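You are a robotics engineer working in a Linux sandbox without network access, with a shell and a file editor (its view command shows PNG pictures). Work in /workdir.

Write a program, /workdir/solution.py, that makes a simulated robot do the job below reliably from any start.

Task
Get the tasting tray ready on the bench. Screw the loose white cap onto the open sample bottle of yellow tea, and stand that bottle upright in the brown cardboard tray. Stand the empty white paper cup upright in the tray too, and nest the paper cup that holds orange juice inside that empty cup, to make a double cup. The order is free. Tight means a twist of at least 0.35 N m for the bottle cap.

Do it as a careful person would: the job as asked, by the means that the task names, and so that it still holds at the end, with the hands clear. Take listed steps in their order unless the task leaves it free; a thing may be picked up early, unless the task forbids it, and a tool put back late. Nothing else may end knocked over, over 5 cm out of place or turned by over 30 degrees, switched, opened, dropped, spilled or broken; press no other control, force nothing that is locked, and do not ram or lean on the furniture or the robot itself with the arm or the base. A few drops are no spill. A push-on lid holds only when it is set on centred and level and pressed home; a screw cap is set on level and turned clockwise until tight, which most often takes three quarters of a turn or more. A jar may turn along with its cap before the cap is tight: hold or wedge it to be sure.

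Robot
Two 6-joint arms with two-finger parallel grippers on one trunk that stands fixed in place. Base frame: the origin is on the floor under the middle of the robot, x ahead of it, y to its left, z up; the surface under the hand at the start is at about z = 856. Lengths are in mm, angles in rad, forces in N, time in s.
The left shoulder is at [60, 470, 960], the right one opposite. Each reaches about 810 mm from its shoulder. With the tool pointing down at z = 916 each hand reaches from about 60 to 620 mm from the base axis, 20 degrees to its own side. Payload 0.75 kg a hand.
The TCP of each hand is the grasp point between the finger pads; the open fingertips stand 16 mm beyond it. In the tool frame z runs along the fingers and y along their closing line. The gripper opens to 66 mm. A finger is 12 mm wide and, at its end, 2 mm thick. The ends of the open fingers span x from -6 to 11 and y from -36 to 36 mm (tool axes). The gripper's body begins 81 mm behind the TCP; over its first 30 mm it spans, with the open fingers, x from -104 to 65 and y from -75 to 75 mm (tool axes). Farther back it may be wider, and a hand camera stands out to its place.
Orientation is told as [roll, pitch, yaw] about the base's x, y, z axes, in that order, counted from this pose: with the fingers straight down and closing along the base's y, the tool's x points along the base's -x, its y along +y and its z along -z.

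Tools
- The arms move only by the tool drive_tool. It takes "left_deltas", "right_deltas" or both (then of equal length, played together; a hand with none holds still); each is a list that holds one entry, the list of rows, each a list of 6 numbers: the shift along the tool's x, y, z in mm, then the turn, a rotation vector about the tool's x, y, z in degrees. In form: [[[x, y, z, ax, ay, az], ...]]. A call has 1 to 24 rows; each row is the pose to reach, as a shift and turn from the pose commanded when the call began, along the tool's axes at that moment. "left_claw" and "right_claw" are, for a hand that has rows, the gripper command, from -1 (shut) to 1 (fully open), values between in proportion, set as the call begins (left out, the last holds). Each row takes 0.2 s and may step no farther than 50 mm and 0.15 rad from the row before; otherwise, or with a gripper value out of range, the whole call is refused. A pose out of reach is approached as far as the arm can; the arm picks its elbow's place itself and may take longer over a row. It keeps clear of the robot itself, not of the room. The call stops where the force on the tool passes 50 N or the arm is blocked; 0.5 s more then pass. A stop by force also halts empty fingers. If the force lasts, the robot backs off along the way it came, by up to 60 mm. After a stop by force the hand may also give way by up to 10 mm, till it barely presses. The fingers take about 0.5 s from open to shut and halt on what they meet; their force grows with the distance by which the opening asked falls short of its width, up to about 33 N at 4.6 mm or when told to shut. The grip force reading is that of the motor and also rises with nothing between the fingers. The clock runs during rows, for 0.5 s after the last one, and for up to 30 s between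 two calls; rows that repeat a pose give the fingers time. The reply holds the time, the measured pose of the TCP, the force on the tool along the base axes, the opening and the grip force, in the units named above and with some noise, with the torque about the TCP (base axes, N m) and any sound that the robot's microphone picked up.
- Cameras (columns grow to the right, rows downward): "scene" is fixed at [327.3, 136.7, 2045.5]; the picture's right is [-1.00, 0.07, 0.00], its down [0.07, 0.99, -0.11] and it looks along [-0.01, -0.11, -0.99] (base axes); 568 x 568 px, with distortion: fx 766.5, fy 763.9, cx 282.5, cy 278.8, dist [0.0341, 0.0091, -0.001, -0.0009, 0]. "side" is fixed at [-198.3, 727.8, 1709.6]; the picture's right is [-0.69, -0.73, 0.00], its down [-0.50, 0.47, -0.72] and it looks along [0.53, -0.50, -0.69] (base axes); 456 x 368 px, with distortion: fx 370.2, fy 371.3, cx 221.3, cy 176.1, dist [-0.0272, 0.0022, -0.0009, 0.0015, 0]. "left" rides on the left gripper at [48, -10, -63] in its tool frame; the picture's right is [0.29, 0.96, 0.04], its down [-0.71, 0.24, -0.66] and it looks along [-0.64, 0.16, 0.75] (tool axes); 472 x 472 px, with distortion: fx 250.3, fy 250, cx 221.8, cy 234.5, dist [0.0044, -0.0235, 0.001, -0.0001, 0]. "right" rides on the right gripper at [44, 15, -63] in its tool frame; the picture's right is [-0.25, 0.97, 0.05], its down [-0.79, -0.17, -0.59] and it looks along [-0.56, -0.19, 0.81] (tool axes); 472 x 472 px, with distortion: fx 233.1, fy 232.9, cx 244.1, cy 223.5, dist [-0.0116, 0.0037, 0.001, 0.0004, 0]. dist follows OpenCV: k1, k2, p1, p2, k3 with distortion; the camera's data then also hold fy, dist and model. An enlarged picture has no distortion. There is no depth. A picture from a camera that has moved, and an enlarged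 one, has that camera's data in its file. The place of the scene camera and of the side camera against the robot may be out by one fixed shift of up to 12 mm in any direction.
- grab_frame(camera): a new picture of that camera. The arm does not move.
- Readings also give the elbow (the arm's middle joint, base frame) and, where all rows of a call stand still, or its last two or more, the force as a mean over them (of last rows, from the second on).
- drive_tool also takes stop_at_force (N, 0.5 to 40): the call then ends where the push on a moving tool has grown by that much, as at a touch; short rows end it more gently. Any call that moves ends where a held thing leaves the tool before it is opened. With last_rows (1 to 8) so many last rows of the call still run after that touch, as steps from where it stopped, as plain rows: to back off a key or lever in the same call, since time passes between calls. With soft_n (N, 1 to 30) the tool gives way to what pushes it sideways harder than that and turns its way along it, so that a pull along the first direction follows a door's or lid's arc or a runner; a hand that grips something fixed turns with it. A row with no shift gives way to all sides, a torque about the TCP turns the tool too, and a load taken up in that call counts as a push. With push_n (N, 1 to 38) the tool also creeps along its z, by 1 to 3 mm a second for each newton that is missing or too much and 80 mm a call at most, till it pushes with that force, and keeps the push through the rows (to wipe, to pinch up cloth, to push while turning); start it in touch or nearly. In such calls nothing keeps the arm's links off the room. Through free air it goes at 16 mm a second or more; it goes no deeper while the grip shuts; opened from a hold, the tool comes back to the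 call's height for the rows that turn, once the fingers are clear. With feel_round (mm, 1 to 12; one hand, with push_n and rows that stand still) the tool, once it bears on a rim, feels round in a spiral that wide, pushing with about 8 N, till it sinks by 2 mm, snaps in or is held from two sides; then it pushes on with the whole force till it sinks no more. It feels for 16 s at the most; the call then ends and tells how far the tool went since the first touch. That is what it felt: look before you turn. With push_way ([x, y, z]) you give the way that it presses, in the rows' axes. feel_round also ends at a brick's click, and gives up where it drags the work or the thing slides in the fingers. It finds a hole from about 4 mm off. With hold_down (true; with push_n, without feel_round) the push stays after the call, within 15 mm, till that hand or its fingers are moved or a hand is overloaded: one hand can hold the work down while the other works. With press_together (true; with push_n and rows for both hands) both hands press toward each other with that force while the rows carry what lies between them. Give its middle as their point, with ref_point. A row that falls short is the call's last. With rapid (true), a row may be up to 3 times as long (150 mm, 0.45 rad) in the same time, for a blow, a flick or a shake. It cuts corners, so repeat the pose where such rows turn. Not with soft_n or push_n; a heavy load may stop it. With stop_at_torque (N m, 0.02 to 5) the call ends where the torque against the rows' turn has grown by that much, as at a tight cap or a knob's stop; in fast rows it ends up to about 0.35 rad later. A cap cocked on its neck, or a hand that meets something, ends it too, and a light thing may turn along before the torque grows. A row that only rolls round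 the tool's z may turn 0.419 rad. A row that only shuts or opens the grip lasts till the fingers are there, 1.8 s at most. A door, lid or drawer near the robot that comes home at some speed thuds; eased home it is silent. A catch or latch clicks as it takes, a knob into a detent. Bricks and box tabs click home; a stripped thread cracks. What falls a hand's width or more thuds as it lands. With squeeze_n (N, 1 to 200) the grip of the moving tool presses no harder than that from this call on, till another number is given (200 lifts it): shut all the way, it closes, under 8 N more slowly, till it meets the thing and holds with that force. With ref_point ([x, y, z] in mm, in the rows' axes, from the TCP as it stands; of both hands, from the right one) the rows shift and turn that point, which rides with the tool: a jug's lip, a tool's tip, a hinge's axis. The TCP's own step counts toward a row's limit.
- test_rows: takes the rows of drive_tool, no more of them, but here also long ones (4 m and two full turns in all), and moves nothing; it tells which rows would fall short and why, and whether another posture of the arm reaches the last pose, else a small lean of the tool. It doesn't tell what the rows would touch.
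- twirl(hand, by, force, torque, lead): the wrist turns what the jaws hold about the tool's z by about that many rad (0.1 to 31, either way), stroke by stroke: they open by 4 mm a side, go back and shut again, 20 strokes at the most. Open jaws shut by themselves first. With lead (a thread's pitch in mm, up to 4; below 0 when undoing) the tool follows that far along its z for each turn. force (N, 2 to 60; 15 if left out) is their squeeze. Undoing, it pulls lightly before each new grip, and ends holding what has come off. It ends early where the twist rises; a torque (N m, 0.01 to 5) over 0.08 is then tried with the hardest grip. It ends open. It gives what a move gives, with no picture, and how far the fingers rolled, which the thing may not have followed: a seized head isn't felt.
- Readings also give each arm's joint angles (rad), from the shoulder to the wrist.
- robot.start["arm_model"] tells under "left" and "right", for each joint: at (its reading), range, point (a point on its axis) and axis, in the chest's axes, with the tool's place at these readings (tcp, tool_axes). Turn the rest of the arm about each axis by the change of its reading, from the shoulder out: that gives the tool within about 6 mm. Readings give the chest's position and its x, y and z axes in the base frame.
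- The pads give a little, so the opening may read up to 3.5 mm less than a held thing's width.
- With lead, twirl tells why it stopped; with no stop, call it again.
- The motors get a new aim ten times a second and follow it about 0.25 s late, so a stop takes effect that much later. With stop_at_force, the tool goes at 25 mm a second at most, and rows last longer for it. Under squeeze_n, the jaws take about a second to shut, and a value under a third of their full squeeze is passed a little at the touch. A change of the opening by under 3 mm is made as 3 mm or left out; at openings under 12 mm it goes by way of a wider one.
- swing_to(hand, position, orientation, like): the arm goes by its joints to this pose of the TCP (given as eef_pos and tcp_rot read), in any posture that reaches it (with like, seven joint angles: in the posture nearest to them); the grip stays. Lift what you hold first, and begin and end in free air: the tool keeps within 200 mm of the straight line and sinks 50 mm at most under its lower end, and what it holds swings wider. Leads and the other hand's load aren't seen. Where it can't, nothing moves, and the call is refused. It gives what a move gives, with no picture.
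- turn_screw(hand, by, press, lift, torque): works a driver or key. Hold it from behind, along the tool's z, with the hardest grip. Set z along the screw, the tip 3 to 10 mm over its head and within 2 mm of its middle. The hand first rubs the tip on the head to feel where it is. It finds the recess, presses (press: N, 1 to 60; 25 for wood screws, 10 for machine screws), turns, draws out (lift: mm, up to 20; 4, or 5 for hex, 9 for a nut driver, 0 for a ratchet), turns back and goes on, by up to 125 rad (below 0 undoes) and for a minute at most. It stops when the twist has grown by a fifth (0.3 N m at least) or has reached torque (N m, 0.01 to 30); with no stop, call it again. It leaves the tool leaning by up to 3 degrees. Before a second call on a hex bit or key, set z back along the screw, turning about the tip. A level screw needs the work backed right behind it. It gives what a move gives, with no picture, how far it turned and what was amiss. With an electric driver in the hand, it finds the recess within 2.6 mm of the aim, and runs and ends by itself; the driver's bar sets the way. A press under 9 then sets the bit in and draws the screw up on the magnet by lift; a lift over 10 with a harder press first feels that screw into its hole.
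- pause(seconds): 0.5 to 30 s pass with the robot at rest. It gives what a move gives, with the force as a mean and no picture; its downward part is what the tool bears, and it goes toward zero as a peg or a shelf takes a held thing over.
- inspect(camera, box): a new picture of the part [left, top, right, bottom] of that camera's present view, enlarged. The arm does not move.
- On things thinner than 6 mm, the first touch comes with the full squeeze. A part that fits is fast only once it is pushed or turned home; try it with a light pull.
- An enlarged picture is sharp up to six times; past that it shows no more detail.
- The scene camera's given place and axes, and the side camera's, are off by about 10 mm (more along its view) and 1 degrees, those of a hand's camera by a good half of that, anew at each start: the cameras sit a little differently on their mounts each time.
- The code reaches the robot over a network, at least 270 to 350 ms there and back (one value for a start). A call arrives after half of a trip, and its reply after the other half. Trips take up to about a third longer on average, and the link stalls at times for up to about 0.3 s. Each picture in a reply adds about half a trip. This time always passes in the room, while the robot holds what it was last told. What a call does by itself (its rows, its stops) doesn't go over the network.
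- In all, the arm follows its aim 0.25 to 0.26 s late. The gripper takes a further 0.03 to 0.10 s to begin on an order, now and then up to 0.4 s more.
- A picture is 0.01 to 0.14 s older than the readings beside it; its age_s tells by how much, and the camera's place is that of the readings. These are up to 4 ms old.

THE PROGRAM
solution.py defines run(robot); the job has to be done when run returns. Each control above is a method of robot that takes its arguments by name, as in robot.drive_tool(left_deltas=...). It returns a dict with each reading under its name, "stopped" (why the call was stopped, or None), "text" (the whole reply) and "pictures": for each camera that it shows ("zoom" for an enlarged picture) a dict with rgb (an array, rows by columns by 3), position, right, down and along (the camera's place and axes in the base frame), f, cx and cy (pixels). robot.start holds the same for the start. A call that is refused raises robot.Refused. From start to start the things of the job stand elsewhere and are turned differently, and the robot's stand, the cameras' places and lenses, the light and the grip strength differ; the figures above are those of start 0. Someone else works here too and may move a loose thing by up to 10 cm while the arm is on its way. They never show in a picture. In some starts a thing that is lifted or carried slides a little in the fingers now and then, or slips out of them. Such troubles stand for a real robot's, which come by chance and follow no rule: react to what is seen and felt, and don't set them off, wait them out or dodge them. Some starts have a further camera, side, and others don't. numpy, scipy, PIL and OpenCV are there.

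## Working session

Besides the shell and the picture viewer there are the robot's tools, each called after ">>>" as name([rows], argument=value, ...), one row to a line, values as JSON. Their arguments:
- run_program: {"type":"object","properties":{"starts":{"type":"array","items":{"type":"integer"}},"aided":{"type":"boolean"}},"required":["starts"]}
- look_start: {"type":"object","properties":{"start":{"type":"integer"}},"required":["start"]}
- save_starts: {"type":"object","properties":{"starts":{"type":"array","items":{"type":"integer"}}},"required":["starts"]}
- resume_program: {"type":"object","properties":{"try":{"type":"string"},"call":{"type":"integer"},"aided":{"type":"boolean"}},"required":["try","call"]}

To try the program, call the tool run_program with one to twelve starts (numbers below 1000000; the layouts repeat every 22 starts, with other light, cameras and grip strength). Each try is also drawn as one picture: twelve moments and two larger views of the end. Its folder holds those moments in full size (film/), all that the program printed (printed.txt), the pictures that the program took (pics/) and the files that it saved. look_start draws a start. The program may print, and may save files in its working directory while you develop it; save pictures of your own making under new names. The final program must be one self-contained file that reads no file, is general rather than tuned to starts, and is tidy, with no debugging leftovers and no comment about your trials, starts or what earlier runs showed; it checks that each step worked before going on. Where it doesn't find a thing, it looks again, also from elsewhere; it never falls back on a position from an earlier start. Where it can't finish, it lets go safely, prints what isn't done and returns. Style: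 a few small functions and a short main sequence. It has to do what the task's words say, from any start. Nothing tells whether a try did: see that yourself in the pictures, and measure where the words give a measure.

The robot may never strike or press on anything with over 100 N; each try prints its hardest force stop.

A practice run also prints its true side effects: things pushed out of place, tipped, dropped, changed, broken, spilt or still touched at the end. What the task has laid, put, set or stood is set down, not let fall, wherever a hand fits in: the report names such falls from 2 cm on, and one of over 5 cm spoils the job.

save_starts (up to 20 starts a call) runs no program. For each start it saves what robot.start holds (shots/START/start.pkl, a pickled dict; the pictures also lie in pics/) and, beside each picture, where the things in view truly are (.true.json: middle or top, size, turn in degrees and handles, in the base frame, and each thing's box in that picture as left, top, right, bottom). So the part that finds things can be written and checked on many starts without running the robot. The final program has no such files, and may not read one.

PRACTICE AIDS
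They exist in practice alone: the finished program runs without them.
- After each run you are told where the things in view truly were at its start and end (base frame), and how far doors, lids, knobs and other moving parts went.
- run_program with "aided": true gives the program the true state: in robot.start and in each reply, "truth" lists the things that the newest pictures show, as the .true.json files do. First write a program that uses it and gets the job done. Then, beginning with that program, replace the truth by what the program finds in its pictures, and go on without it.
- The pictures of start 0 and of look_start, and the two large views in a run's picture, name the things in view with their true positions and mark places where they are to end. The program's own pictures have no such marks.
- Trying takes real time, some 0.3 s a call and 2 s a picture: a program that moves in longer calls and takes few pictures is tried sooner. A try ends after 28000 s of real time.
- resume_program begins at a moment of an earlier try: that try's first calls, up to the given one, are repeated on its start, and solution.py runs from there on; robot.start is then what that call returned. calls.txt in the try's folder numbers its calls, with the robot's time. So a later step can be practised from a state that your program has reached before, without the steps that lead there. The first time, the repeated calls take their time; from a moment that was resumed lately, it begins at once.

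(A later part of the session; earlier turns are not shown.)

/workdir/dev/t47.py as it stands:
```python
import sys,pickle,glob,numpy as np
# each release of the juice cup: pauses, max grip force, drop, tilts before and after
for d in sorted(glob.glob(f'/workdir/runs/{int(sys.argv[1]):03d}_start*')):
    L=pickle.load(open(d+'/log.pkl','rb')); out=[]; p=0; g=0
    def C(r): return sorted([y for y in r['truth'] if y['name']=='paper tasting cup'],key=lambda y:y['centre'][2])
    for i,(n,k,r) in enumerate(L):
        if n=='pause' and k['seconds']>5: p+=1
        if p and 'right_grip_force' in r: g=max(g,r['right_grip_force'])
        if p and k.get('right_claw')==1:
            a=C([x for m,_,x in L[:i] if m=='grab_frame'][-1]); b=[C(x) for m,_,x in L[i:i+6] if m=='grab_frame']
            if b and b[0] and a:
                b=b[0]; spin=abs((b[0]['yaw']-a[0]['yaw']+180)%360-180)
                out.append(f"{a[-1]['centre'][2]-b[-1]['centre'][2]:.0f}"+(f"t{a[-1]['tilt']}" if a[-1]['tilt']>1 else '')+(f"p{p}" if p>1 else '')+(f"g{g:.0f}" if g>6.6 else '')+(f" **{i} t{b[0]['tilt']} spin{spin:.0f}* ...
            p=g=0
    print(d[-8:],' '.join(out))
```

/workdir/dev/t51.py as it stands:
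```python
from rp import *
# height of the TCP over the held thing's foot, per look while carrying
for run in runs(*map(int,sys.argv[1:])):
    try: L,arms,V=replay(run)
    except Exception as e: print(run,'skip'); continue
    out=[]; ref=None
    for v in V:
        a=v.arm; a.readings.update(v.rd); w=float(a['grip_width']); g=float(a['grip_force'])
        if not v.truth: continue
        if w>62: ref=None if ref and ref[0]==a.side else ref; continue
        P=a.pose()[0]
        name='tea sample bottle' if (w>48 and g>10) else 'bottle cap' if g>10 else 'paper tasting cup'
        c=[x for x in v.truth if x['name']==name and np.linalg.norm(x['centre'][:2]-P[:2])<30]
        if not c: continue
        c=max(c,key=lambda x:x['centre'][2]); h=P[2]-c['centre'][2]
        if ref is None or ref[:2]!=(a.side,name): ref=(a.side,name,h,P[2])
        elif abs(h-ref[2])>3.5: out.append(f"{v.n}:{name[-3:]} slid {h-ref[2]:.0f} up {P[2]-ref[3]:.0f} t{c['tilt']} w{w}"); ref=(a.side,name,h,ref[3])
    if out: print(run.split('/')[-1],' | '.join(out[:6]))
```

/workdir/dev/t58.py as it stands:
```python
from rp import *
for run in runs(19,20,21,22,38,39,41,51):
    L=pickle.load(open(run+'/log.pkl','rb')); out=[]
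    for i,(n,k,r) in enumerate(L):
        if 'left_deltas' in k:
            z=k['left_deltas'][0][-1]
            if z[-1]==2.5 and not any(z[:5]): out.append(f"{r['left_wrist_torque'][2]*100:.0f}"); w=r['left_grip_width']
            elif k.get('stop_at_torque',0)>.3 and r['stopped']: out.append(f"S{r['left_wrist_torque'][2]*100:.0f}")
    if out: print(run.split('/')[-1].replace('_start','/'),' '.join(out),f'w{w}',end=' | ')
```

>>> run_program(starts=[124,125,126,127,128,129,130,131,132,133,144,145], aided=true)

```text
start 124: the program ran to its end; ended at 1077 s after 606 calls; force stops 0; side effects: none; picture: runs/054_start124/film.png
truly, at the start (base frame, mm): tea sample bottle middle [419.0, 33.0, 938.0], turned -65.0 degrees; delivery tray top [429.0, -100.0, 869.0], turned -12.0 degrees; paper tasting cup middle [348.0, -303.0, 898.0], turned -49.0 degrees; paper tasting cup middle [464.0, -321.0, 898.0], turned -125.0 degrees; bottle cap middle [612.0, 519.0, 1057.0], turned -101.0 degrees; bottle cap middle [651.0, 418.0, 1062.0], turned -91.0 degrees; orange juice bottle middle [612.0, 519.0, 963.0], turned -101.0 degrees; bottle cap middle [633.0, 618.0, 1062.0], turned -76.0 degrees; oolong tea bottle middle [651.0, 418.0, 966.0], turned -91.0 degrees; peach tea bottle middle [633.0, 618.0, 966.0], turned -76.0 degrees; delivery card middle [600.0, -230.0, 865.0], turned -99.0 degrees; spares drawer middle [372.0, -382.0, 738.0], slid to 0.0 (shut 0.0, open 330.0); tag drawer middle [382.0, 405.0, 738.0], slid to 0.0 (shut 0.0, open 330.0); sponge middle [619.0, -576.0, 881.0]; cardboard delivery tray middle [429.0, -100.0, 894.0], turned -12.0 degrees; print button middle [807.0, -407.0, 1016.0], slid to -0.0 (shut 0.0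, open 3.0)
truly, at the end (base frame, mm): tea sample bottle middle [382.0, -63.0, 942.0], turned -66.0 degrees; delivery tray top [429.0, -100.0, 869.0], turned -12.0 degrees; paper tasting cup middle [466.0, -132.0, 902.0], turned -1.0 degrees; paper tasting cup middle [466.0, -132.0, 926.0], turned -131.0 degrees; bottle cap middle [382.0, -63.0, 1010.0], turned -3.0 degrees; cardboard delivery tray middle [429.0, -100.0, 894.0], turned -12.0 degrees; delivery card middle [600.0, -230.0, 865.0], turned -99.0 degrees; stationery drawer middle [377.0, 12.0, 738.0], slid to 0.0 (shut 0.0, open 330.0); kitchen scale tare button middle [748.0, -259.0, 884.0], slid to -0.0 (shut 0.0, open 2.0); kitchen scale middle [778.0, -162.0, 873.0], turned -50.0 degrees; spares drawer middle [372.0, -382.0, 738.0], slid to 0.0 (shut 0.0, open 330.0); bottle cap middle [612.0, 519.0, 1057.0], turned -101.0 degrees; bottle cap middle [651.0, 418.0, 1062.0], turned -91.0 degrees; bottle cap middle [812.0, 81.0, 1006.0], turned -65.0 degrees; power button middle [807.0, -351.0, 1016.0], slid to -0.0 (shut 0.0, open 3.0); green tea bottle middle [812.0, 81.0, 938.0], turned -65.0 degrees
truly, parts that move: spares drawer slides from 0 (shut) to 330 (open) mm: 0 at the start, 0 to 0 on the way, 0 at the end; tag drawer slides from 0 (shut) to 330 (open) mm: 0 at the start, 0 to 0 on the way, 0 at the end; print button slides from 0 (shut) to 3 (open) mm: -0 at the start, -0 to -0 on the way, -0 at the end; kitchen scale tare button slides from 0 (shut) to 2 (open) mm: -0 at the start, -0 to -0 on the way, -0 at the end; power button slides from 0 (shut) to 3 (open) mm: -0 at the start, -0 to -0 on the way, -0 at the end; stationery drawer slides from 0 (shut) to 330 (open) mm: 0 at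 the start, 0 to 0 on the way, 0 at the end; sticker roll lid turns from 0 (shut) to 105 (open) degrees: -0 at the start, -0 to -0 on the way, -0 at the end
job [True, True, True] calls 262

start 125: the program ran to its end; ended at 1353 s after 818 calls; force stops 0; side effects: none; picture: runs/054_start125/film.png
truly, at the start (base frame, mm): tea sample bottle middle [457.0, 242.0, 931.0], turned 174.0 degrees; delivery tray top [468.0, -20.0, 862.0], turned 10.0 degrees; paper tasting cup middle [356.0, -231.0, 891.0], turned 95.0 degrees; paper tasting cup middle [459.0, -155.0, 891.0], turned -9.0 degrees; bottle cap middle [586.0, 722.0, 1055.0], turned -71.0 degrees; bottle cap middle [573.0, 620.0, 1050.0], turned -96.0 degrees; peach tea bottle middle [586.0, 722.0, 959.0], turned -71.0 degrees; cardboard delivery tray middle [468.0, -20.0, 885.0], turned 10.0 degrees; orange juice bottle middle [573.0, 620.0, 957.0], turned -96.0 degrees; bottle cap middle [345.0, 177.0, 866.0], turned -130.0 degrees; delivery card middle [613.0, -188.0, 858.0], turned -81.0 degrees; stationery drawer middle [383.0, 95.0, 732.0], slid to 0.0 (shut 0.0, open 330.0); tag drawer middle [354.0, 488.0, 732.0], slid to 0.0 (shut 0.0, open 330.0)
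truly, at the end (base frame, mm): tea sample bottle middle [468.0, 236.0, 931.0], turned -173.0 degrees; delivery tray top [468.0, -20.0, 862.0], turned 10.0 degrees; paper tasting cup middle [499.0, -25.0, 895.0], turned 152.0 degrees; paper tasting cup middle [499.0, -25.0, 919.0], turned 1.0 degrees; cardboard delivery tray middle [468.0, -20.0, 885.0], turned 10.0 degrees; delivery card middle [613.0, -188.0, 858.0], turned -81.0 degrees; kitchen scale tare button middle [723.0, -60.0, 877.0], slid to -0.0 (shut 0.0, open 2.0); bottle cap middle [306.0, 95.0, 866.0], turned -141.0 degrees; stationery drawer middle [383.0, 95.0, 732.0], slid to 0.0 (shut 0.0, open 330.0); kitchen scale middle [825.0, -64.0, 867.0], turned -125.0 degrees; bottle cap middle [826.0, 188.0, 999.0], turned -84.0 degrees; sponge middle [634.0, -362.0, 874.0]; bottle cap middle [877.0, 95.0, 999.0], turned -83.0 degrees; green tea bottle middle [826.0, 188.0, 931.0], turned -84.0 degrees; spares drawer middle [411.0, -297.0, 732.0], slid to 0.0 (shut 0.0, open 330.0); bottle cap middle [771.0, 272.0, 999.0], turned 73.0 degrees
truly, parts that move: stationery drawer slides from 0 (shut) to 330 (open) mm: 0 at the start, 0 to 0 on the way, 0 at the end; tag drawer slides from 0 (shut) to 330 (open) mm: 0 at the start, 0 to 0 on the way, 0 at the end; spares drawer slides from 0 (shut) to 330 (open) mm: 0 at the start, 0 to 0 on the way, 0 at the end; kitchen scale tare button slides from 0 (shut) to 2 (open) mm: -0 at the start, -0 to -0 on the way, -0 at the end; power button slides from 0 (shut) to 3 (open) mm: -0 at the start, -0 to -0 on the way, -0 at the end; print button slides from 0 (shut) to 3 (open) mm: -0 at the start, -0 to -0 on the way, -0 at the end; sticker roll lid turns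 from 0 (shut) to 105 (open) degrees: -0 at the start, -0 to -0 on the way, -0 at the end
setback: the bottle slid in the fingers
setback: the bottle slid in the fingers
setback: the bottle slid in the fingers
setback: its cap is not tight
setback: its cap is not tight
setback: its cap is not tight
job [False, False, True] calls 452

start 126: the program ran to its end; ended at 1114 s after 629 calls; force stops 0; side effects: none; picture: runs/054_start126/film.png
truly, at the start (base frame, mm): tea sample bottle middle [481.0, 246.0, 940.0], turned 25.0 degrees; delivery tray top [524.0, 44.0, 871.0], turned 3.0 degrees; paper tasting cup middle [431.0, -138.0, 900.0], turned 176.0 degrees; paper tasting cup middle [404.0, -234.0, 900.0], turned -23.0 degrees; bottle cap middle [391.0, 232.0, 875.0], turned -34.0 degrees; cardboard delivery tray middle [524.0, 44.0, 895.0], turned 3.0 degrees; stationery drawer middle [435.0, 144.0, 740.0], slid to 0.0 (shut 0.0, open 330.0)
truly, at the end (base frame, mm): tea sample bottle middle [559.0, 76.0, 944.0], turned 30.0 degrees; delivery tray top [524.0, 44.0, 871.0], turned 3.0 degrees; paper tasting cup middle [482.0, 3.0, 904.0], turned -123.0 degrees; paper tasting cup middle [482.0, 3.0, 928.0], turned 56.0 degrees; bottle cap middle [559.0, 76.0, 1012.0], turned 55.0 degrees; cardboard delivery tray middle [524.0, 44.0, 895.0], turned 3.0 degrees; delivery card middle [660.0, -136.0, 867.0], turned -88.0 degrees; stationery drawer middle [435.0, 144.0, 740.0], slid to 0.0 (shut 0.0, open 330.0); kitchen scale tare button middle [808.0, -36.0, 886.0], slid to -0.0 (shut 0.0, open 2.0); spares drawer middle [481.0, -247.0, 740.0], slid to 0.0 (shut 0.0, open 330.0); tag drawer middle [390.0, 535.0, 740.0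], slid to 0.0 (shut 0.0, open 330.0); kitchen scale middle [906.0, -6.0, 875.0], turned -106.0 degrees
truly, parts that move: stationery drawer slides from 0 (shut) to 330 (open) mm: 0 at the start, 0 to 0 on the way, 0 at the end; spares drawer slides from 0 (shut) to 330 (open) mm: 0 at the start, 0 to 0 on the way, 0 at the end; tag drawer slides from 0 (shut) to 330 (open) mm: 0 at the start, 0 to 0 on the way, 0 at the end; kitchen scale tare button slides from 0 (shut) to 2 (open) mm: -0 at the start, -0 to -0 on the way, -0 at the end; power button slides from 0 (shut) to 3 (open) mm: -0 at the start, -0 to -0 on the way, -0 at the end; print button slides from 0 (shut) to 3 (open) mm: -0 at the start, -0 to -0 on the way, -0 at the end
job [True, True, True] calls 280

start 127: the program ran to its end; ended at 695 s after 415 calls; force stops 0; side effects: cup tipped; cup tipped; spilled 3 ml or g; something was spilt; picture: runs/054_start127/film.png
truly, at the start (base frame, mm): tea sample bottle middle [433.0, 310.0, 941.0], turned -131.0 degrees; delivery tray top [461.0, 19.0, 872.0], turned -13.0 degrees; paper tasting cup middle [373.0, -110.0, 901.0], turned -35.0 degrees; paper tasting cup middle [421.0, -179.0, 901.0], turned -118.0 degrees; bottle cap middle [334.0, 266.0, 876.0], turned -48.0 degrees; cardboard delivery tray middle [461.0, 19.0, 897.0], turned -13.0 degrees; stationery drawer middle [407.0, 158.0, 741.0], slid to 0.0 (shut 0.0, open 330.0); delivery card middle [571.0, -163.0, 868.0], turned -78.0 degrees; spares drawer middle [391.0, -235.0, 741.0], slid to 0.0 (shut 0.0, open 330.0)
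truly, at the end (base frame, mm): tea sample bottle middle [408.0, 64.0, 945.0], turned -172.0 degrees; delivery tray top [461.0, 19.0, 872.0], turned -13.0 degrees; paper tasting cup middle [475.0, 10.0, 908.0], turned 22.0 degrees; paper tasting cup middle [473.0, 13.0, 933.0], turned -107.0 degrees; bottle cap middle [408.0, 64.0, 1014.0], turned 59.0 degrees; cardboard delivery tray middle [461.0, 19.0, 897.0], turned -13.0 degrees; delivery card middle [571.0, -163.0, 868.0], turned -78.0 degrees; kitchen scale tare button middle [734.0, -75.0, 887.0], slid to -0.0 (shut 0.0, open 2.0); stationery drawer middle [407.0, 158.0, 741.0], slid to 0.0 (shut 0.0, open 330.0); kitchen scale middle [832.0, -47.0, 877.0], turned -107.0 degrees; spares drawer middle [391.0, -235.0, 741.0], slid to 0.0 (shut 0.0, open 330.0); sponge middle [530.0, -404.0, 884.0]; bottle cap middle [876.0, 184.0, 1009.0], turned -89.0 degrees; green tea bottle middle [876.0, 184.0, 941.0], turned -89.0 degrees; bottle cap middle [804.0, 302.0, 1009.0], turned 17.0 degrees; tag drawer middle [422.0, 551.0, 741.0], slid to 0.0 (shut 0.0, open 330.0)
truly, parts that move: stationery drawer slides from 0 (shut) to 330 (open) mm: 0 at the start, 0 to 0 on the way, 0 at the end; spares drawer slides from 0 (shut) to 330 (open) mm: 0 at the start, 0 to 0 on the way, 0 at the end; tag drawer slides from 0 (shut) to 330 (open) mm: 0 at the start, 0 to 0 on the way, 0 at the end; print button slides from 0 (shut) to 3 (open) mm: -0 at the start, -0 to -0 on the way, -0 at the end; kitchen scale tare button slides from 0 (shut) to 2 (open) mm: -0 at the start, -0 to -0 on the way, -0 at the end; sticker roll lid turns from 0 (shut) to 105 (open) degrees: -0 at the start, -0 to -0 on the way, -0 at the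 end; power button slides from 0 (shut) to 3 (open) mm: -0 at the start, -0 to -0 on the way, -0 at the end
setback: the empty cup is not where it was expected
job [True, True, True] calls 297
cycle 1 the double cup is not where it was expected

start 128: the program ran to its end; ended at 1093 s after 608 calls; force stops 0; side effects: none; picture: runs/054_start128/film.png
truly, at the start (base frame, mm): tea sample bottle middle [419.0, 245.0, 932.0], turned 144.0 degrees; delivery tray top [420.0, -69.0, 863.0], turned -9.0 degrees; paper tasting cup middle [328.0, -236.0, 892.0], turned -44.0 degrees; paper tasting cup middle [433.0, -270.0, 892.0], turned 113.0 degrees; bottle cap middle [303.0, 94.0, 867.0], turned -34.0 degrees; cardboard delivery tray middle [420.0, -69.0, 887.0], turned -9.0 degrees; delivery card middle [522.0, -153.0, 859.0], turned -23.0 degrees; stationery drawer middle [342.0, 70.0, 733.0], slid to 0.0 (shut 0.0, open 330.0); spares drawer middle [352.0, -323.0, 733.0], slid to 0.0 (shut 0.0, open 330.0); sponge middle [571.0, -421.0, 875.0]
truly, at the end (base frame, mm): tea sample bottle middle [370.0, -27.0, 936.0], turned 121.0 degrees; delivery tray top [420.0, -69.0, 863.0], turned -8.0 degrees; paper tasting cup middle [437.0, -96.0, 897.0], turned -16.0 degrees; paper tasting cup middle [437.0, -96.0, 921.0], turned 117.0 degrees; bottle cap middle [370.0, -27.0, 1005.0], turned 72.0 degrees; cardboard delivery tray middle [420.0, -69.0, 887.0], turned -8.0 degrees; delivery card middle [523.0, -152.0, 859.0], turned -23.0 degrees; kitchen scale tare button middle [709.0, -213.0, 878.0], slid to -0.0 (shut 0.0, open 2.0); stationery drawer middle [342.0, 70.0, 733.0], slid to 0.0 (shut 0.0, open 330.0); kitchen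 scale middle [776.0, -136.0, 868.0], turned -74.0 degrees; bottle cap middle [599.0, 487.0, 1057.0], turned -88.0 degrees; spares drawer middle [352.0, -323.0, 733.0], slid to 0.0 (shut 0.0, open 330.0); bottle cap middle [556.0, 586.0, 1052.0], turned -98.0 degrees; sponge middle [571.0, -421.0, 875.0]; oolong tea bottle middle [599.0, 487.0, 960.0], turned -88.0 degrees; orange juice bottle middle [556.0, 586.0, 958.0], turned -98.0 degrees
truly, parts that move: stationery drawer slides from 0 (shut) to 330 (open) mm: 0 at the start, 0 to 0 on the way, 0 at the end; spares drawer slides from 0 (shut) to 330 (open) mm: 0 at the start, 0 to 0 on the way, 0 at the end; tag drawer slides from 0 (shut) to 330 (open) mm: 0 at the start, 0 to 0 on the way, 0 at the end; print button slides from 0 (shut) to 3 (open) mm: -0 at the start, -0 to -0 on the way, -0 at the end; power button slides from 0 (shut) to 3 (open) mm: -0 at the start, -0 to -0 on the way, -0 at the end; kitchen scale tare button slides from 0 (shut) to 2 (open) mm: -0 at the start, -0 to -0 on the way, -0 at the end; sticker roll lid turns from 0 (shut) to 105 (open) degrees: -0 at the start, -0 to -0 on the way, -0 at the end
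job [True, True, True] calls 260

start 129: the program ran to its end; ended at 1192 s after 662 calls; force stops 0; side effects: none; picture: runs/054_start129/film.png
truly, at the start (base frame, mm): tea sample bottle middle [498.0, 171.0, 942.0], turned -78.0 degrees; delivery tray top [448.0, -122.0, 873.0], turned -13.0 degrees; paper tasting cup middle [416.0, -241.0, 902.0], turned -99.0 degrees; paper tasting cup middle [327.0, -366.0, 902.0], turned 50.0 degrees; bottle cap middle [690.0, 492.0, 1061.0], turned -106.0 degrees; cardboard delivery tray middle [448.0, -122.0, 898.0], turned -13.0 degrees; bottle cap middle [719.0, 388.0, 1066.0], turned -96.0 degrees; orange juice bottle middle [690.0, 492.0, 967.0], turned -106.0 degrees; bottle cap middle [720.0, 589.0, 1066.0], turned -81.0 degrees; oolong tea bottle middle [719.0, 388.0, 970.0], turned -96.0 degrees; delivery card middle [605.0, -301.0, 869.0], turned -77.0 degrees; peach tea bottle middle [720.0, 589.0, 970.0], turned -81.0 degrees; tag drawer middle [451.0, 399.0, 742.0], slid to 0.0 (shut 0.0, open 330.0); bottle cap middle [414.0, 34.0, 877.0], turned -82.0 degrees; spares drawer middle [371.0, -383.0, 742.0], slid to 0.0 (shut 0.0, open 330.0); sponge middle [564.0, -518.0, 885.0]
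truly, at the end (base frame, mm): tea sample bottle middle [405.0, -76.0, 946.0], turned -64.0 degrees; delivery tray top [448.0, -122.0, 873.0], turned -13.0 degrees; paper tasting cup middle [456.0, -169.0, 906.0], turned -66.0 degrees; paper tasting cup middle [456.0, -169.0, 930.0], turned 60.0 degrees; bottle cap middle [405.0, -76.0, 1014.0], turned 9.0 degrees; cardboard delivery tray middle [448.0, -122.0, 898.0], turned -13.0 degrees; delivery card middle [605.0, -301.0, 869.0], turned -77.0 degrees; kitchen scale tare button middle [733.0, -223.0, 887.0], slid to -0.0 (shut 0.0, open 2.0); stationery drawer middle [411.0, 8.0, 742.0], slid to 0.0 (shut 0.0, open 330.0); spares drawer middle [371.0, -383.0, 742.0], slid to 0.0 (shut 0.0, open 330.0); sponge middle [564.0, -518.0, 885.0]; kitchen scale middle [835.0, -228.0, 877.0], turned -125.0 degrees; power button middle [807.0, -392.0, 1020.0], slid to -0.0 (shut 0.0, open 3.0); tag drawer middle [451.0, 399.0, 742.0], slid to 0.0 (shut 0.0, open 330.0); print button middle [801.0, -448.0, 1020.0], slid to -0.0 (shut 0.0, open 3.0)
truly, parts that move: tag drawer slides from 0 (shut) to 330 (open) mm: 0 at the start, 0 to 0 on the way, 0 at the end; spares drawer slides from 0 (shut) to 330 (open) mm: 0 at the start, 0 to 0 on the way, 0 at the end; kitchen scale tare button slides from 0 (shut) to 2 (open) mm: -0 at the start, -0 to -0 on the way, -0 at the end; stationery drawer slides from 0 (shut) to 330 (open) mm: 0 at the start, 0 to 0 on the way, 0 at the end; power button slides from 0 (shut) to 3 (open) mm: -0 at the start, -0 to -0 on the way, -0 at the end; print button slides from 0 (shut) to 3 (open) mm: -0 at the start, -0 to -0 on the way, -0 at the end; sticker roll lid turns from 0 (shut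) to 105 (open) degrees: -0 at the start, -0 to -0 on the way, -0 at the end
setback: the empty cup is not where it was expected
job [True, True, True] calls 328

start 130: the program ran to its end; ended at 1278 s after 728 calls; force stops 0; side effects: none; picture: runs/054_start130/film.png
truly, at the start (base frame, mm): tea sample bottle middle [436.0, 256.0, 929.0], turned 17.0 degrees; delivery tray top [457.0, -11.0, 859.0], turned 8.0 degrees; paper tasting cup middle [370.0, -219.0, 889.0], turned 131.0 degrees; paper tasting cup middle [455.0, -163.0, 889.0], turned -12.0 degrees; bottle cap middle [302.0, 186.0, 864.0], turned -43.0 degrees; cardboard delivery tray middle [457.0, -11.0, 883.0], turned 8.0 degrees; stationery drawer middle [377.0, 92.0, 729.0], slid to 0.0 (shut 0.0, open 330.0); delivery card middle [578.0, -165.0, 856.0], turned -48.0 degrees
truly, at the end (base frame, mm): tea sample bottle middle [487.0, 20.0, 932.0], turned -8.0 degrees; delivery tray top [457.0, -11.0, 859.0], turned 8.0 degrees; paper tasting cup middle [402.0, -30.0, 892.0], turned 134.0 degrees; paper tasting cup middle [402.0, -31.0, 917.0], turned -18.0 degrees; bottle cap middle [487.0, 20.0, 1001.0], turned 40.0 degrees; cardboard delivery tray middle [457.0, -11.0, 883.0], turned 8.0 degrees; delivery card middle [578.0, -165.0, 856.0], turned -48.0 degrees; stationery drawer middle [377.0, 92.0, 729.0], slid to 0.0 (shut 0.0, open 330.0); kitchen scale tare button middle [688.0, -144.0, 874.0], slid to -0.0 (shut 0.0, open 2.0); bottle cap middle [606.0, 525.0, 1053.0], turned -85.0 degrees; bottle cap middle [556.0, 621.0, 1048.0], turned -95.0 degrees; spares drawer middle [414.0, -300.0, 729.0], slid to 0.0 (shut 0.0, open 330.0); kitchen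 scale middle [777.0, -95.0, 864.0], turned -94.0 degrees; tag drawer middle [340.0, 483.0, 729.0], slid to 0.0 (shut 0.0, open 330.0); oolong tea bottle middle [606.0, 525.0, 957.0], turned -85.0 degrees; orange juice bottle middle [556.0, 621.0, 954.0], turned -95.0 degrees
truly, parts that move: stationery drawer slides from 0 (shut) to 330 (open) mm: 0 at the start, 0 to 0 on the way, 0 at the end; spares drawer slides from 0 (shut) to 330 (open) mm: 0 at the start, 0 to 0 on the way, 0 at the end; tag drawer slides from 0 (shut) to 330 (open) mm: 0 at the start, 0 to 0 on the way, 0 at the end; kitchen scale tare button slides from 0 (shut) to 2 (open) mm: -0 at the start, -0 to -0 on the way, -0 at the end; power button slides from 0 (shut) to 3 (open) mm: -0 at the start, -0 to -0 on the way, -0 at the end; print button slides from 0 (shut) to 3 (open) mm: -0 at the start, -0 to -0 on the way, -0 at the end
setback: the capped bottle slid in the fingers
job [True, True, True] calls 367

start 131: the program ran to its end; ended at 985 s after 565 calls; force stops 0; side effects: cup is still touched; picture: runs/054_start131/film.png
truly, at the start (base frame, mm): tea sample bottle middle [535.0, 302.0, 930.0], turned 136.0 degrees; delivery tray top [455.0, 90.0, 861.0], turned -1.0 degrees; paper tasting cup middle [379.0, -209.0, 890.0], turned 162.0 degrees; paper tasting cup middle [469.0, -111.0, 890.0], turned -98.0 degrees; bottle cap middle [587.0, 699.0, 1049.0], turned -98.0 degrees; bottle cap middle [603.0, 800.0, 1054.0], turned -73.0 degrees; cardboard delivery tray middle [455.0, 90.0, 884.0], turned -1.0 degrees; orange juice bottle middle [587.0, 699.0, 956.0], turned -98.0 degrees; peach tea bottle middle [603.0, 800.0, 958.0], turned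 -73.0 degrees; bottle cap middle [631.0, 601.0, 1054.0], turned -88.0 degrees; oolong tea bottle middle [631.0, 601.0, 958.0], turned -88.0 degrees; spares drawer middle [398.0, -213.0, 731.0], slid to 0.0 (shut 0.0, open 330.0); delivery card middle [614.0, -73.0, 857.0], turned -78.0 degrees; tag drawer middle [364.0, 573.0, 731.0], slid to 0.0 (shut 0.0, open 330.0)
truly, at the end (base frame, mm): tea sample bottle middle [499.0, 119.0, 934.0], turned 111.0 degrees; delivery tray top [455.0, 90.0, 861.0], turned -1.0 degrees; paper tasting cup middle [393.0, 81.0, 894.0], turned -164.0 degrees; paper tasting cup middle [393.0, 82.0, 927.0], turned -106.0 degrees; cardboard delivery tray middle [455.0, 90.0, 884.0], turned -1.0 degrees; bottle cap middle [499.0, 119.0, 1002.0], turned 15.0 degrees; stationery drawer middle [381.0, 180.0, 731.0], slid to 0.0 (shut 0.0, open 330.0); kitchen scale tare button middle [652.0, 30.0, 876.0], slid to -0.0 (shut 0.0, open 2.0); delivery card middle [614.0, -73.0, 857.0], turned -78.0 degrees; kitchen scale middle [752.0, 7.0, 866.0], turned -136.0 degrees; spares drawer middle [398.0, -213.0, 731.0], slid to 0.0 (shut 0.0, open 330.0); bottle cap middle [631.0, 601.0, 1054.0], turned -88.0 degrees; empty tea bottle middle [829.0, 160.0, 930.0], turned -72.0 degrees; bottle cap middle [829.0, 160.0, 998.0], turned -72.0 degrees; tag drawer middle [364.0, 573.0, 731.0], slid to 0.0 (shut 0.0, open 330.0)
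truly, parts that move: spares drawer slides from 0 (shut) to 330 (open) mm: 0 at the start, 0 to 0 on the way, 0 at the end; tag drawer slides from 0 (shut) to 330 (open) mm: 0 at the start, 0 to 0 on the way, 0 at the end; stationery drawer slides from 0 (shut) to 330 (open) mm: 0 at the start, 0 to 0 on the way, 0 at the end; kitchen scale tare button slides from 0 (shut) to 2 (open) mm: -0 at the start, -0 to -0 on the way, -0 at the end; print button slides from 0 (shut) to 3 (open) mm: -0 at the start, -0 to -0 on the way, -0 at the end; power button slides from 0 (shut) to 3 (open) mm: -0 at the start, -0 to -0 on the way, -0 at the end; sticker roll lid turns from 0 (shut) to 105 (open) degrees: -0 at the start, -0 to -0 on the way, -0 at the end
job [True, True, True] calls 260
cycle 5 the right hand was held up (stopped in row 4 (right hand): the held thing left the tool; the commanded pose is now the measured one)

start 132: the program ran to its end; ended at 1160 s after 636 calls; force stops 0; side effects: none; picture: runs/054_start132/film.png
truly, at the start (base frame, mm): tea sample bottle middle [491.0, 264.0, 929.0], turned -98.0 degrees; delivery tray top [467.0, 33.0, 861.0], turned -15.0 degrees; paper tasting cup middle [326.0, -186.0, 889.0], turned 69.0 degrees; paper tasting cup middle [495.0, -265.0, 889.0], turned 23.0 degrees; bottle cap middle [624.0, 652.0, 1049.0], turned -101.0 degrees; cardboard delivery tray middle [467.0, 33.0, 886.0], turned -15.0 degrees; bottle cap middle [646.0, 751.0, 1054.0], turned -76.0 degrees; orange juice bottle middle [624.0, 652.0, 955.0], turned -101.0 degrees; peach tea bottle middle [646.0, 751.0, 957.0], turned -76.0 degrees; bottle cap middle [662.0, 551.0, 1054.0], turned -91.0 degrees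; delivery card middle [580.0, -132.0, 856.0], turned -71.0 degrees; bottle cap middle [382.0, 214.0, 864.0], turned -98.0 degrees; oolong tea bottle middle [662.0, 551.0, 957.0], turned -91.0 degrees; tag drawer middle [394.0, 540.0, 730.0], slid to 0.0 (shut 0.0, open 330.0); spares drawer middle [376.0, -246.0, 730.0], slid to 0.0 (shut 0.0, open 330.0)
truly, at the end (base frame, mm): tea sample bottle middle [490.0, 66.0, 934.0], turned -146.0 degrees; delivery tray top [467.0, 33.0, 861.0], turned -16.0 degrees; paper tasting cup middle [397.0, 21.0, 894.0], turned 86.0 degrees; paper tasting cup middle [397.0, 21.0, 918.0], turned 59.0 degrees; bottle cap middle [490.0, 66.0, 1002.0], turned -42.0 degrees; cardboard delivery tray middle [467.0, 33.0, 886.0], turned -16.0 degrees; delivery card middle [580.0, -132.0, 856.0], turned -71.0 degrees; stationery drawer middle [385.0, 147.0, 730.0], slid to 0.0 (shut 0.0, open 330.0); kitchen scale middle [730.0, -66.0, 865.0], turned -32.0 degrees; spares drawer middle [376.0, -246.0, 730.0], slid to 0.0 (shut 0.0, open 330.0); kitchen scale tare button middle [731.0, -168.0, 875.0], slid to -0.0 (shut 0.0, open 2.0); bottle cap middle [662.0, 551.0, 1054.0], turned -91.0 degrees; tag drawer middle [394.0, 540.0, 730.0], slid to 0.0 (shut 0.0, open 330.0); bottle cap middle [624.0, 652.0, 1049.0], turned -101.0 degrees
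truly, parts that move: tag drawer slides from 0 (shut) to 330 (open) mm: 0 at the start, 0 to 0 on the way, 0 at the end; spares drawer slides from 0 (shut) to 330 (open) mm: 0 at the start, 0 to 0 on the way, 0 at the end; stationery drawer slides from 0 (shut) to 330 (open) mm: 0 at the start, 0 to 0 on the way, 0 at the end; kitchen scale tare button slides from 0 (shut) to 2 (open) mm: -0 at the start, -0 to -0 on the way, -0 at the end; print button slides from 0 (shut) to 3 (open) mm: -0 at the start, -0 to -0 on the way, -0 at the end; power button slides from 0 (shut) to 3 (open) mm: -0 at the start, -0 to -0 on the way, -0 at the end; sticker roll lid turns from 0 (shut) to 105 (open) degrees: -0 at the start, -0 to -0 on the way, -0 at the end
setback: the empty cup is not where it was expected
job [True, True, True] calls 299

start 133: the program ran to its end; ended at 1068 s after 605 calls; force stops 0; side effects: none; picture: runs/054_start133/film.png
truly, at the start (base frame, mm): tea sample bottle middle [485.0, 227.0, 929.0], turned 162.0 degrees; delivery tray top [451.0, 49.0, 860.0], turned 11.0 degrees; paper tasting cup middle [325.0, -157.0, 889.0], turned 125.0 degrees; paper tasting cup middle [446.0, -145.0, 889.0], turned 9.0 degrees; bottle cap middle [571.0, 688.0, 1048.0], turned -98.0 degrees; bottle cap middle [586.0, 789.0, 1053.0], turned -73.0 degrees; orange juice bottle middle [571.0, 688.0, 954.0], turned -98.0 degrees; cardboard delivery tray middle [451.0, 49.0, 885.0], turned 11.0 degrees; peach tea bottle middle [586.0, 789.0, 957.0], turned -73.0 degrees; delivery card middle [555.0, -50.0, 856.0], turned -75.0 degrees; spares drawer middle [382.0, -224.0, 729.0], slid to 0.0 (shut 0.0, open 330.0); tag drawer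 middle [348.0, 561.0, 729.0], slid to 0.0 (shut 0.0, open 330.0); bottle cap middle [327.0, 264.0, 864.0], turned -38.0 degrees; kitchen scale tare button middle [654.0, -115.0, 874.0], slid to -0.0 (shut 0.0, open 2.0)
truly, at the end (base frame, mm): tea sample bottle middle [471.0, 85.0, 933.0], turned 153.0 degrees; delivery tray top [451.0, 49.0, 860.0], turned 11.0 degrees; paper tasting cup middle [383.0, 18.0, 893.0], turned 126.0 degrees; paper tasting cup middle [383.0, 18.0, 917.0], turned 27.0 degrees; bottle cap middle [471.0, 86.0, 1001.0], turned 79.0 degrees; cardboard delivery tray middle [451.0, 49.0, 885.0], turned 11.0 degrees; delivery card middle [555.0, -50.0, 856.0], turned -75.0 degrees; stationery drawer middle [365.0, 168.0, 729.0], slid to 0.0 (shut 0.0, open 330.0); kitchen scale tare button middle [654.0, -115.0, 874.0], slid to -0.0 (shut 0.0, open 2.0); spares drawer middle [382.0, -224.0, 729.0], slid to 0.0 (shut 0.0, open 330.0); kitchen scale middle [736.0, -55.0, 864.0], turned -87.0 degrees; bottle cap middle [615.0, 590.0, 1053.0], turned -88.0 degrees; bottle cap middle [806.0, 127.0, 997.0], turned -169.0 degrees; empty tea bottle middle [806.0, 127.0, 929.0], turned -169.0 degrees
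truly, parts that move: spares drawer slides from 0 (shut) to 330 (open) mm: 0 at the start, 0 to 0 on the way, 0 at the end; tag drawer slides from 0 (shut) to 330 (open) mm: 0 at the start, 0 to 0 on the way, 0 at the end; kitchen scale tare button slides from 0 (shut) to 2 (open) mm: -0 at the start, -0 to -0 on the way, -0 at the end; stationery drawer slides from 0 (shut) to 330 (open) mm: 0 at the start, 0 to 0 on the way, 0 at the end; print button slides from 0 (shut) to 3 (open) mm: -0 at the start, -0 to -0 on the way, -0 at the end; power button slides from 0 (shut) to 3 (open) mm: -0 at the start, -0 to -0 on the way, -0 at the end; sticker roll lid turns from 0 (shut) to 105 (open) degrees: -0 at the start, -0 to -0 on the way, -0 at the end
job [True, True, True] calls 261

start 144: the program ran to its end; ended at 1034 s after 590 calls; force stops 0; side effects: none; picture: runs/054_start144/film.png
truly, at the start (base frame, mm): tea sample bottle middle [404.0, 323.0, 941.0], turned 142.0 degrees; delivery tray top [422.0, 20.0, 872.0], turned 11.0 degrees; paper tasting cup middle [320.0, -220.0, 901.0], turned -152.0 degrees; paper tasting cup middle [474.0, -208.0, 901.0], turned -82.0 degrees; bottle cap middle [347.0, 212.0, 876.0], turned -72.0 degrees; cardboard delivery tray middle [422.0, 20.0, 896.0], turned 11.0 degrees; stationery drawer middle [343.0, 160.0, 741.0], slid to 0.0 (shut 0.0, open 330.0); delivery card middle [559.0, -100.0, 867.0], turned -102.0 degrees; spares drawer middle [336.0, -234.0, 741.0], slid to 0.0 (shut 0.0, open 330.0); sponge middle [478.0, -378.0, 884.0]
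truly, at the end (base frame, mm): tea sample bottle middle [452.0, 55.0, 945.0], turned 117.0 degrees; delivery tray top [422.0, 20.0, 872.0], turned 11.0 degrees; paper tasting cup middle [372.0, -15.0, 905.0], turned -131.0 degrees; paper tasting cup middle [372.0, -15.0, 929.0], turned -58.0 degrees; bottle cap middle [452.0, 55.0, 1013.0], turned 13.0 degrees; cardboard delivery tray middle [422.0, 20.0, 896.0], turned 11.0 degrees; delivery card middle [559.0, -100.0, 867.0], turned -102.0 degrees; stationery drawer middle [343.0, 160.0, 741.0], slid to 0.0 (shut 0.0, open 330.0); spares drawer middle [336.0, -234.0, 741.0], slid to 0.0 (shut 0.0, open 330.0); kitchen scale tare button middle [697.0, -105.0, 886.0], slid to -0.0 (shut 0.0, open 2.0); sponge middle [478.0, -378.0, 884.0]; bottle cap middle [619.0, 565.0, 1065.0], turned -91.0 degrees; bottle cap middle [795.0, 97.0, 1009.0], turned -119.0 degrees; kitchen scale middle [790.0, -63.0, 876.0], turned -98.0 degrees; tag drawer middle [350.0, 553.0, 741.0], slid to 0.0 (shut 0.0, open 330.0); empty tea bottle middle [795.0, 97.0, 941.0], turned -119.0 degrees
truly, parts that move: stationery drawer slides from 0 (shut) to 330 (open) mm: 0 at the start, 0 to 0 on the way, 0 at the end; spares drawer slides from 0 (shut) to 330 (open) mm: 0 at the start, 0 to 0 on the way, 0 at the end; print button slides from 0 (shut) to 3 (open) mm: -0 at the start, -0 to -0 on the way, -0 at the end; sticker roll lid turns from 0 (shut) to 105 (open) degrees: -0 at the start, -0 to -0 on the way, -0 at the end; kitchen scale tare button slides from 0 (shut) to 2 (open) mm: -0 at the start, -0 to -0 on the way, -0 at the end; power button slides from 0 (shut) to 3 (open) mm: -0 at the start, -0 to -0 on the way, -0 at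 the end; tag drawer slides from 0 (shut) to 330 (open) mm: 0 at the start, 0 to 0 on the way, 0 at the end
job [True, True, True] calls 254

start 145: the program ran to its end; ended at 1131 s after 640 calls; force stops 0; side effects: none; picture: runs/054_start145/film.png
truly, at the start (base frame, mm): tea sample bottle middle [461.0, 296.0, 937.0], turned -61.0 degrees; delivery tray top [460.0, 118.0, 868.0], turned 0.0 degrees; paper tasting cup middle [361.0, -103.0, 897.0], turned -177.0 degrees; paper tasting cup middle [332.0, -19.0, 897.0], turned -159.0 degrees; bottle cap middle [351.0, 245.0, 872.0], turned -126.0 degrees; cardboard delivery tray middle [460.0, 118.0, 893.0], turned 0.0 degrees; sponge middle [580.0, -335.0, 880.0]; stationery drawer middle [389.0, 246.0, 737.0], slid to 0.0 (shut 0.0, open 330.0)
truly, at the end (base frame, mm): tea sample bottle middle [500.0, 147.0, 941.0], turned -82.0 degrees; delivery tray top [460.0, 118.0, 868.0], turned -1.0 degrees; paper tasting cup middle [412.0, 113.0, 901.0], turned 173.0 degrees; paper tasting cup middle [412.0, 113.0, 926.0], turned -115.0 degrees; bottle cap middle [500.0, 147.0, 1010.0], turned 57.0 degrees; cardboard delivery tray middle [460.0, 118.0, 893.0], turned -1.0 degrees; delivery card middle [576.0, 23.0, 864.0], turned -102.0 degrees; stationery drawer middle [389.0, 246.0, 737.0], slid to 0.0 (shut 0.0, open 330.0); kitchen scale tare button middle [686.0, 8.0, 883.0], slid to -0.0 (shut 0.0, open 2.0); spares drawer middle [376.0, -147.0, 737.0], slid to 0.0 (shut 0.0, open 330.0); kitchen scale middle [771.0, 65.0, 873.0], turned -89.0 degrees
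truly, parts that move: stationery drawer slides from 0 (shut) to 330 (open) mm: 0 at the start, 0 to 0 on the way, 0 at the end; spares drawer slides from 0 (shut) to 330 (open) mm: 0 at the start, 0 to 0 on the way, 0 at the end; kitchen scale tare button slides from 0 (shut) to 2 (open) mm: -0 at the start, -0 to -0 on the way, -0 at the end; print button slides from 0 (shut) to 3 (open) mm: -0 at the start, -0 to -0 on the way, -0 at the end; sticker roll lid turns from 0 (shut) to 105 (open) degrees: -0 at the start, -0 to -0 on the way, -0 at the end; power button slides from 0 (shut) to 3 (open) mm: -0 at the start, -0 to -0 on the way, -0 at the end; tag drawer slides from 0 (shut) to 330 (open) mm: 0 at the start, 0 to 0 on the way, 0 at the end
job [True, True, True] calls 271
```

```bash
cd /workdir; python dev/t47.py 54; for s in 124 125 126 127 128 129 130 131 132 133 144 145; do echo -n "$s: "; grep -h alike runs/054_start$s/trace.txt | awk '{printf "%s ",$3}'; done; echo; cd dev; python t51.py 54 | cut -c1-200; sed -i 's/runs(19,20,21,22,38,39,41,51)/runs(*map(int,sys.argv[1:]))/' t58.py; python t58.py 54; echo; python sum.py 54 125 129 | cut -c1-600
```

```text
start124 4t2 0 3t4 0 1t2 0 4 0 5 0 5 0 4t2
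start125 1t3 0 3 0 5t2 0 2t4 0 4 0 4t5 0 2t2
start126 3 0 **300 t0 spin27** 4 0 3 **390 t0 spin35** 0 3t2 0 3 0 4 0 2t2
start127 1 0 2 0 -1t3 **413 t13 spin9**
start128 2 0 2 0 0 0 3 0 4 0 2 0 2
start129 4 0 5 0 5 0 5 0 5 **551 t0 spin13** 0 2 **607 t0 spin18** 0 4
start130 3 0 4t3 **425 t0 spin32** 0 2t2 **483 t0 spin19** 0 3 0 2 0 2 0 2
start131 5 0 5t2 0 4t4 0 3 0 4 0 2t2
start132 3 0 2 0 1 0 4 0 4 0 3 0 3
start133 2 0 3 0 2 0 2 0 3 0 4t3 0 5t7
start144 4 0 1 0 3 0 2 0 3 0 2 0 4
start145 1t2 0 2 0 2 0 1 0 2 0 2 0 2
124: 0.99 0.98 0.99 125: 0.13 0.15 0.50 126: 0.99 0.97 0.98 127: 0.99 0.99 1.00 128: 0.99 0.98 0.98 129: 0.99 0.98 0.99 130: 0.99 0.74 0.97 0.95 131: 0.98 1.00 0.98 0.99 132: 0.97 0.97 0.97 0.98 133: 0.99 0.99 0.99 144: 0.98 0.98 0.98 145: 0.99 0.99 0.98 0.98 
054_start125 70:tle slid 26 up 27 t0 w52.5 | 133:tle slid 27 up 28 t0 w51.3 | 190:tle slid 24 up 26 t0 w51.1
054_start130 178:tle slid 22 up 26 t1 w51.6 | 280:cup slid -4 up 90 t1 w47.8
054/124 S-6 7 12 10 9 32 56 w38.2 | 054/126 S-8 13 10 16 50 83 w38.6 | 054/127 S-30 35 31 30 93 w38.1 | 054/128 S-20 22 32 24 35 43 97 w38.6 | 054/129 S-6 7 9 20 75 w37.8 | 054/130 S-14 13 16 13 41 92 w38.2 | 054/131 S-15 12 9 14 59 w38.4 | 054/132 S-8 12 8 9 12 30 66 w38.5 | 054/133 S-5 5 6 10 11 11 68 w38.4 | 054/144 S-5 5 5 8 9 55 w38.1 | 054/145 S-8 1 2 4 6 24 67 w38.2 | 
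054_start125 |0 look_around |33 pick cap |48 lower |55 pick bottle **70 the bottle slid in the fingers** |74 lower |83 look_around |116 pick bottle **130 the bottle slid in the fingers** |134 lower v0.51@141 |144 look_around |177 pick bottle **190 the bottle slid in the fingers** |196 lower v0.5@202 |204 look_around **237 its cap is not tight** |243 look_around **276 its cap is not tight** |282 look_around **315 its cap is not tight** |321 look_around |354 pick empty cup |370 lower |379 pick juice cup |401 lower |418 look_around |472 lower |483 pick juice cup |505 lower |534 lower |545 pick ju
054_start129 |0 look_around |33 pick cap |51 lower |59 pick bottle |77 lower |85 pick cap |101 steady bottle |115 seat_cap v0.38@120 v0.46@123 |133 screw_down stop15 t0.07 t0.09 t0.2 t0.75 |158 leave_bottle |163 pick capped bottle |184 lower |196 pick empty cup v0.1@199 **199 the empty cup is not where it was expected** |203 look_around |236 pick empty cup |254 lower |261 pick juice cup |278 lower |294 look_around |343 lower |353 pick juice cup |370 lower |400 lower |411 pick juice cup |428 lower |455 lower |468 pick juice cup |486 lower |516 lower |526 pick juice cup |543 lower TRAY[448, -121
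```

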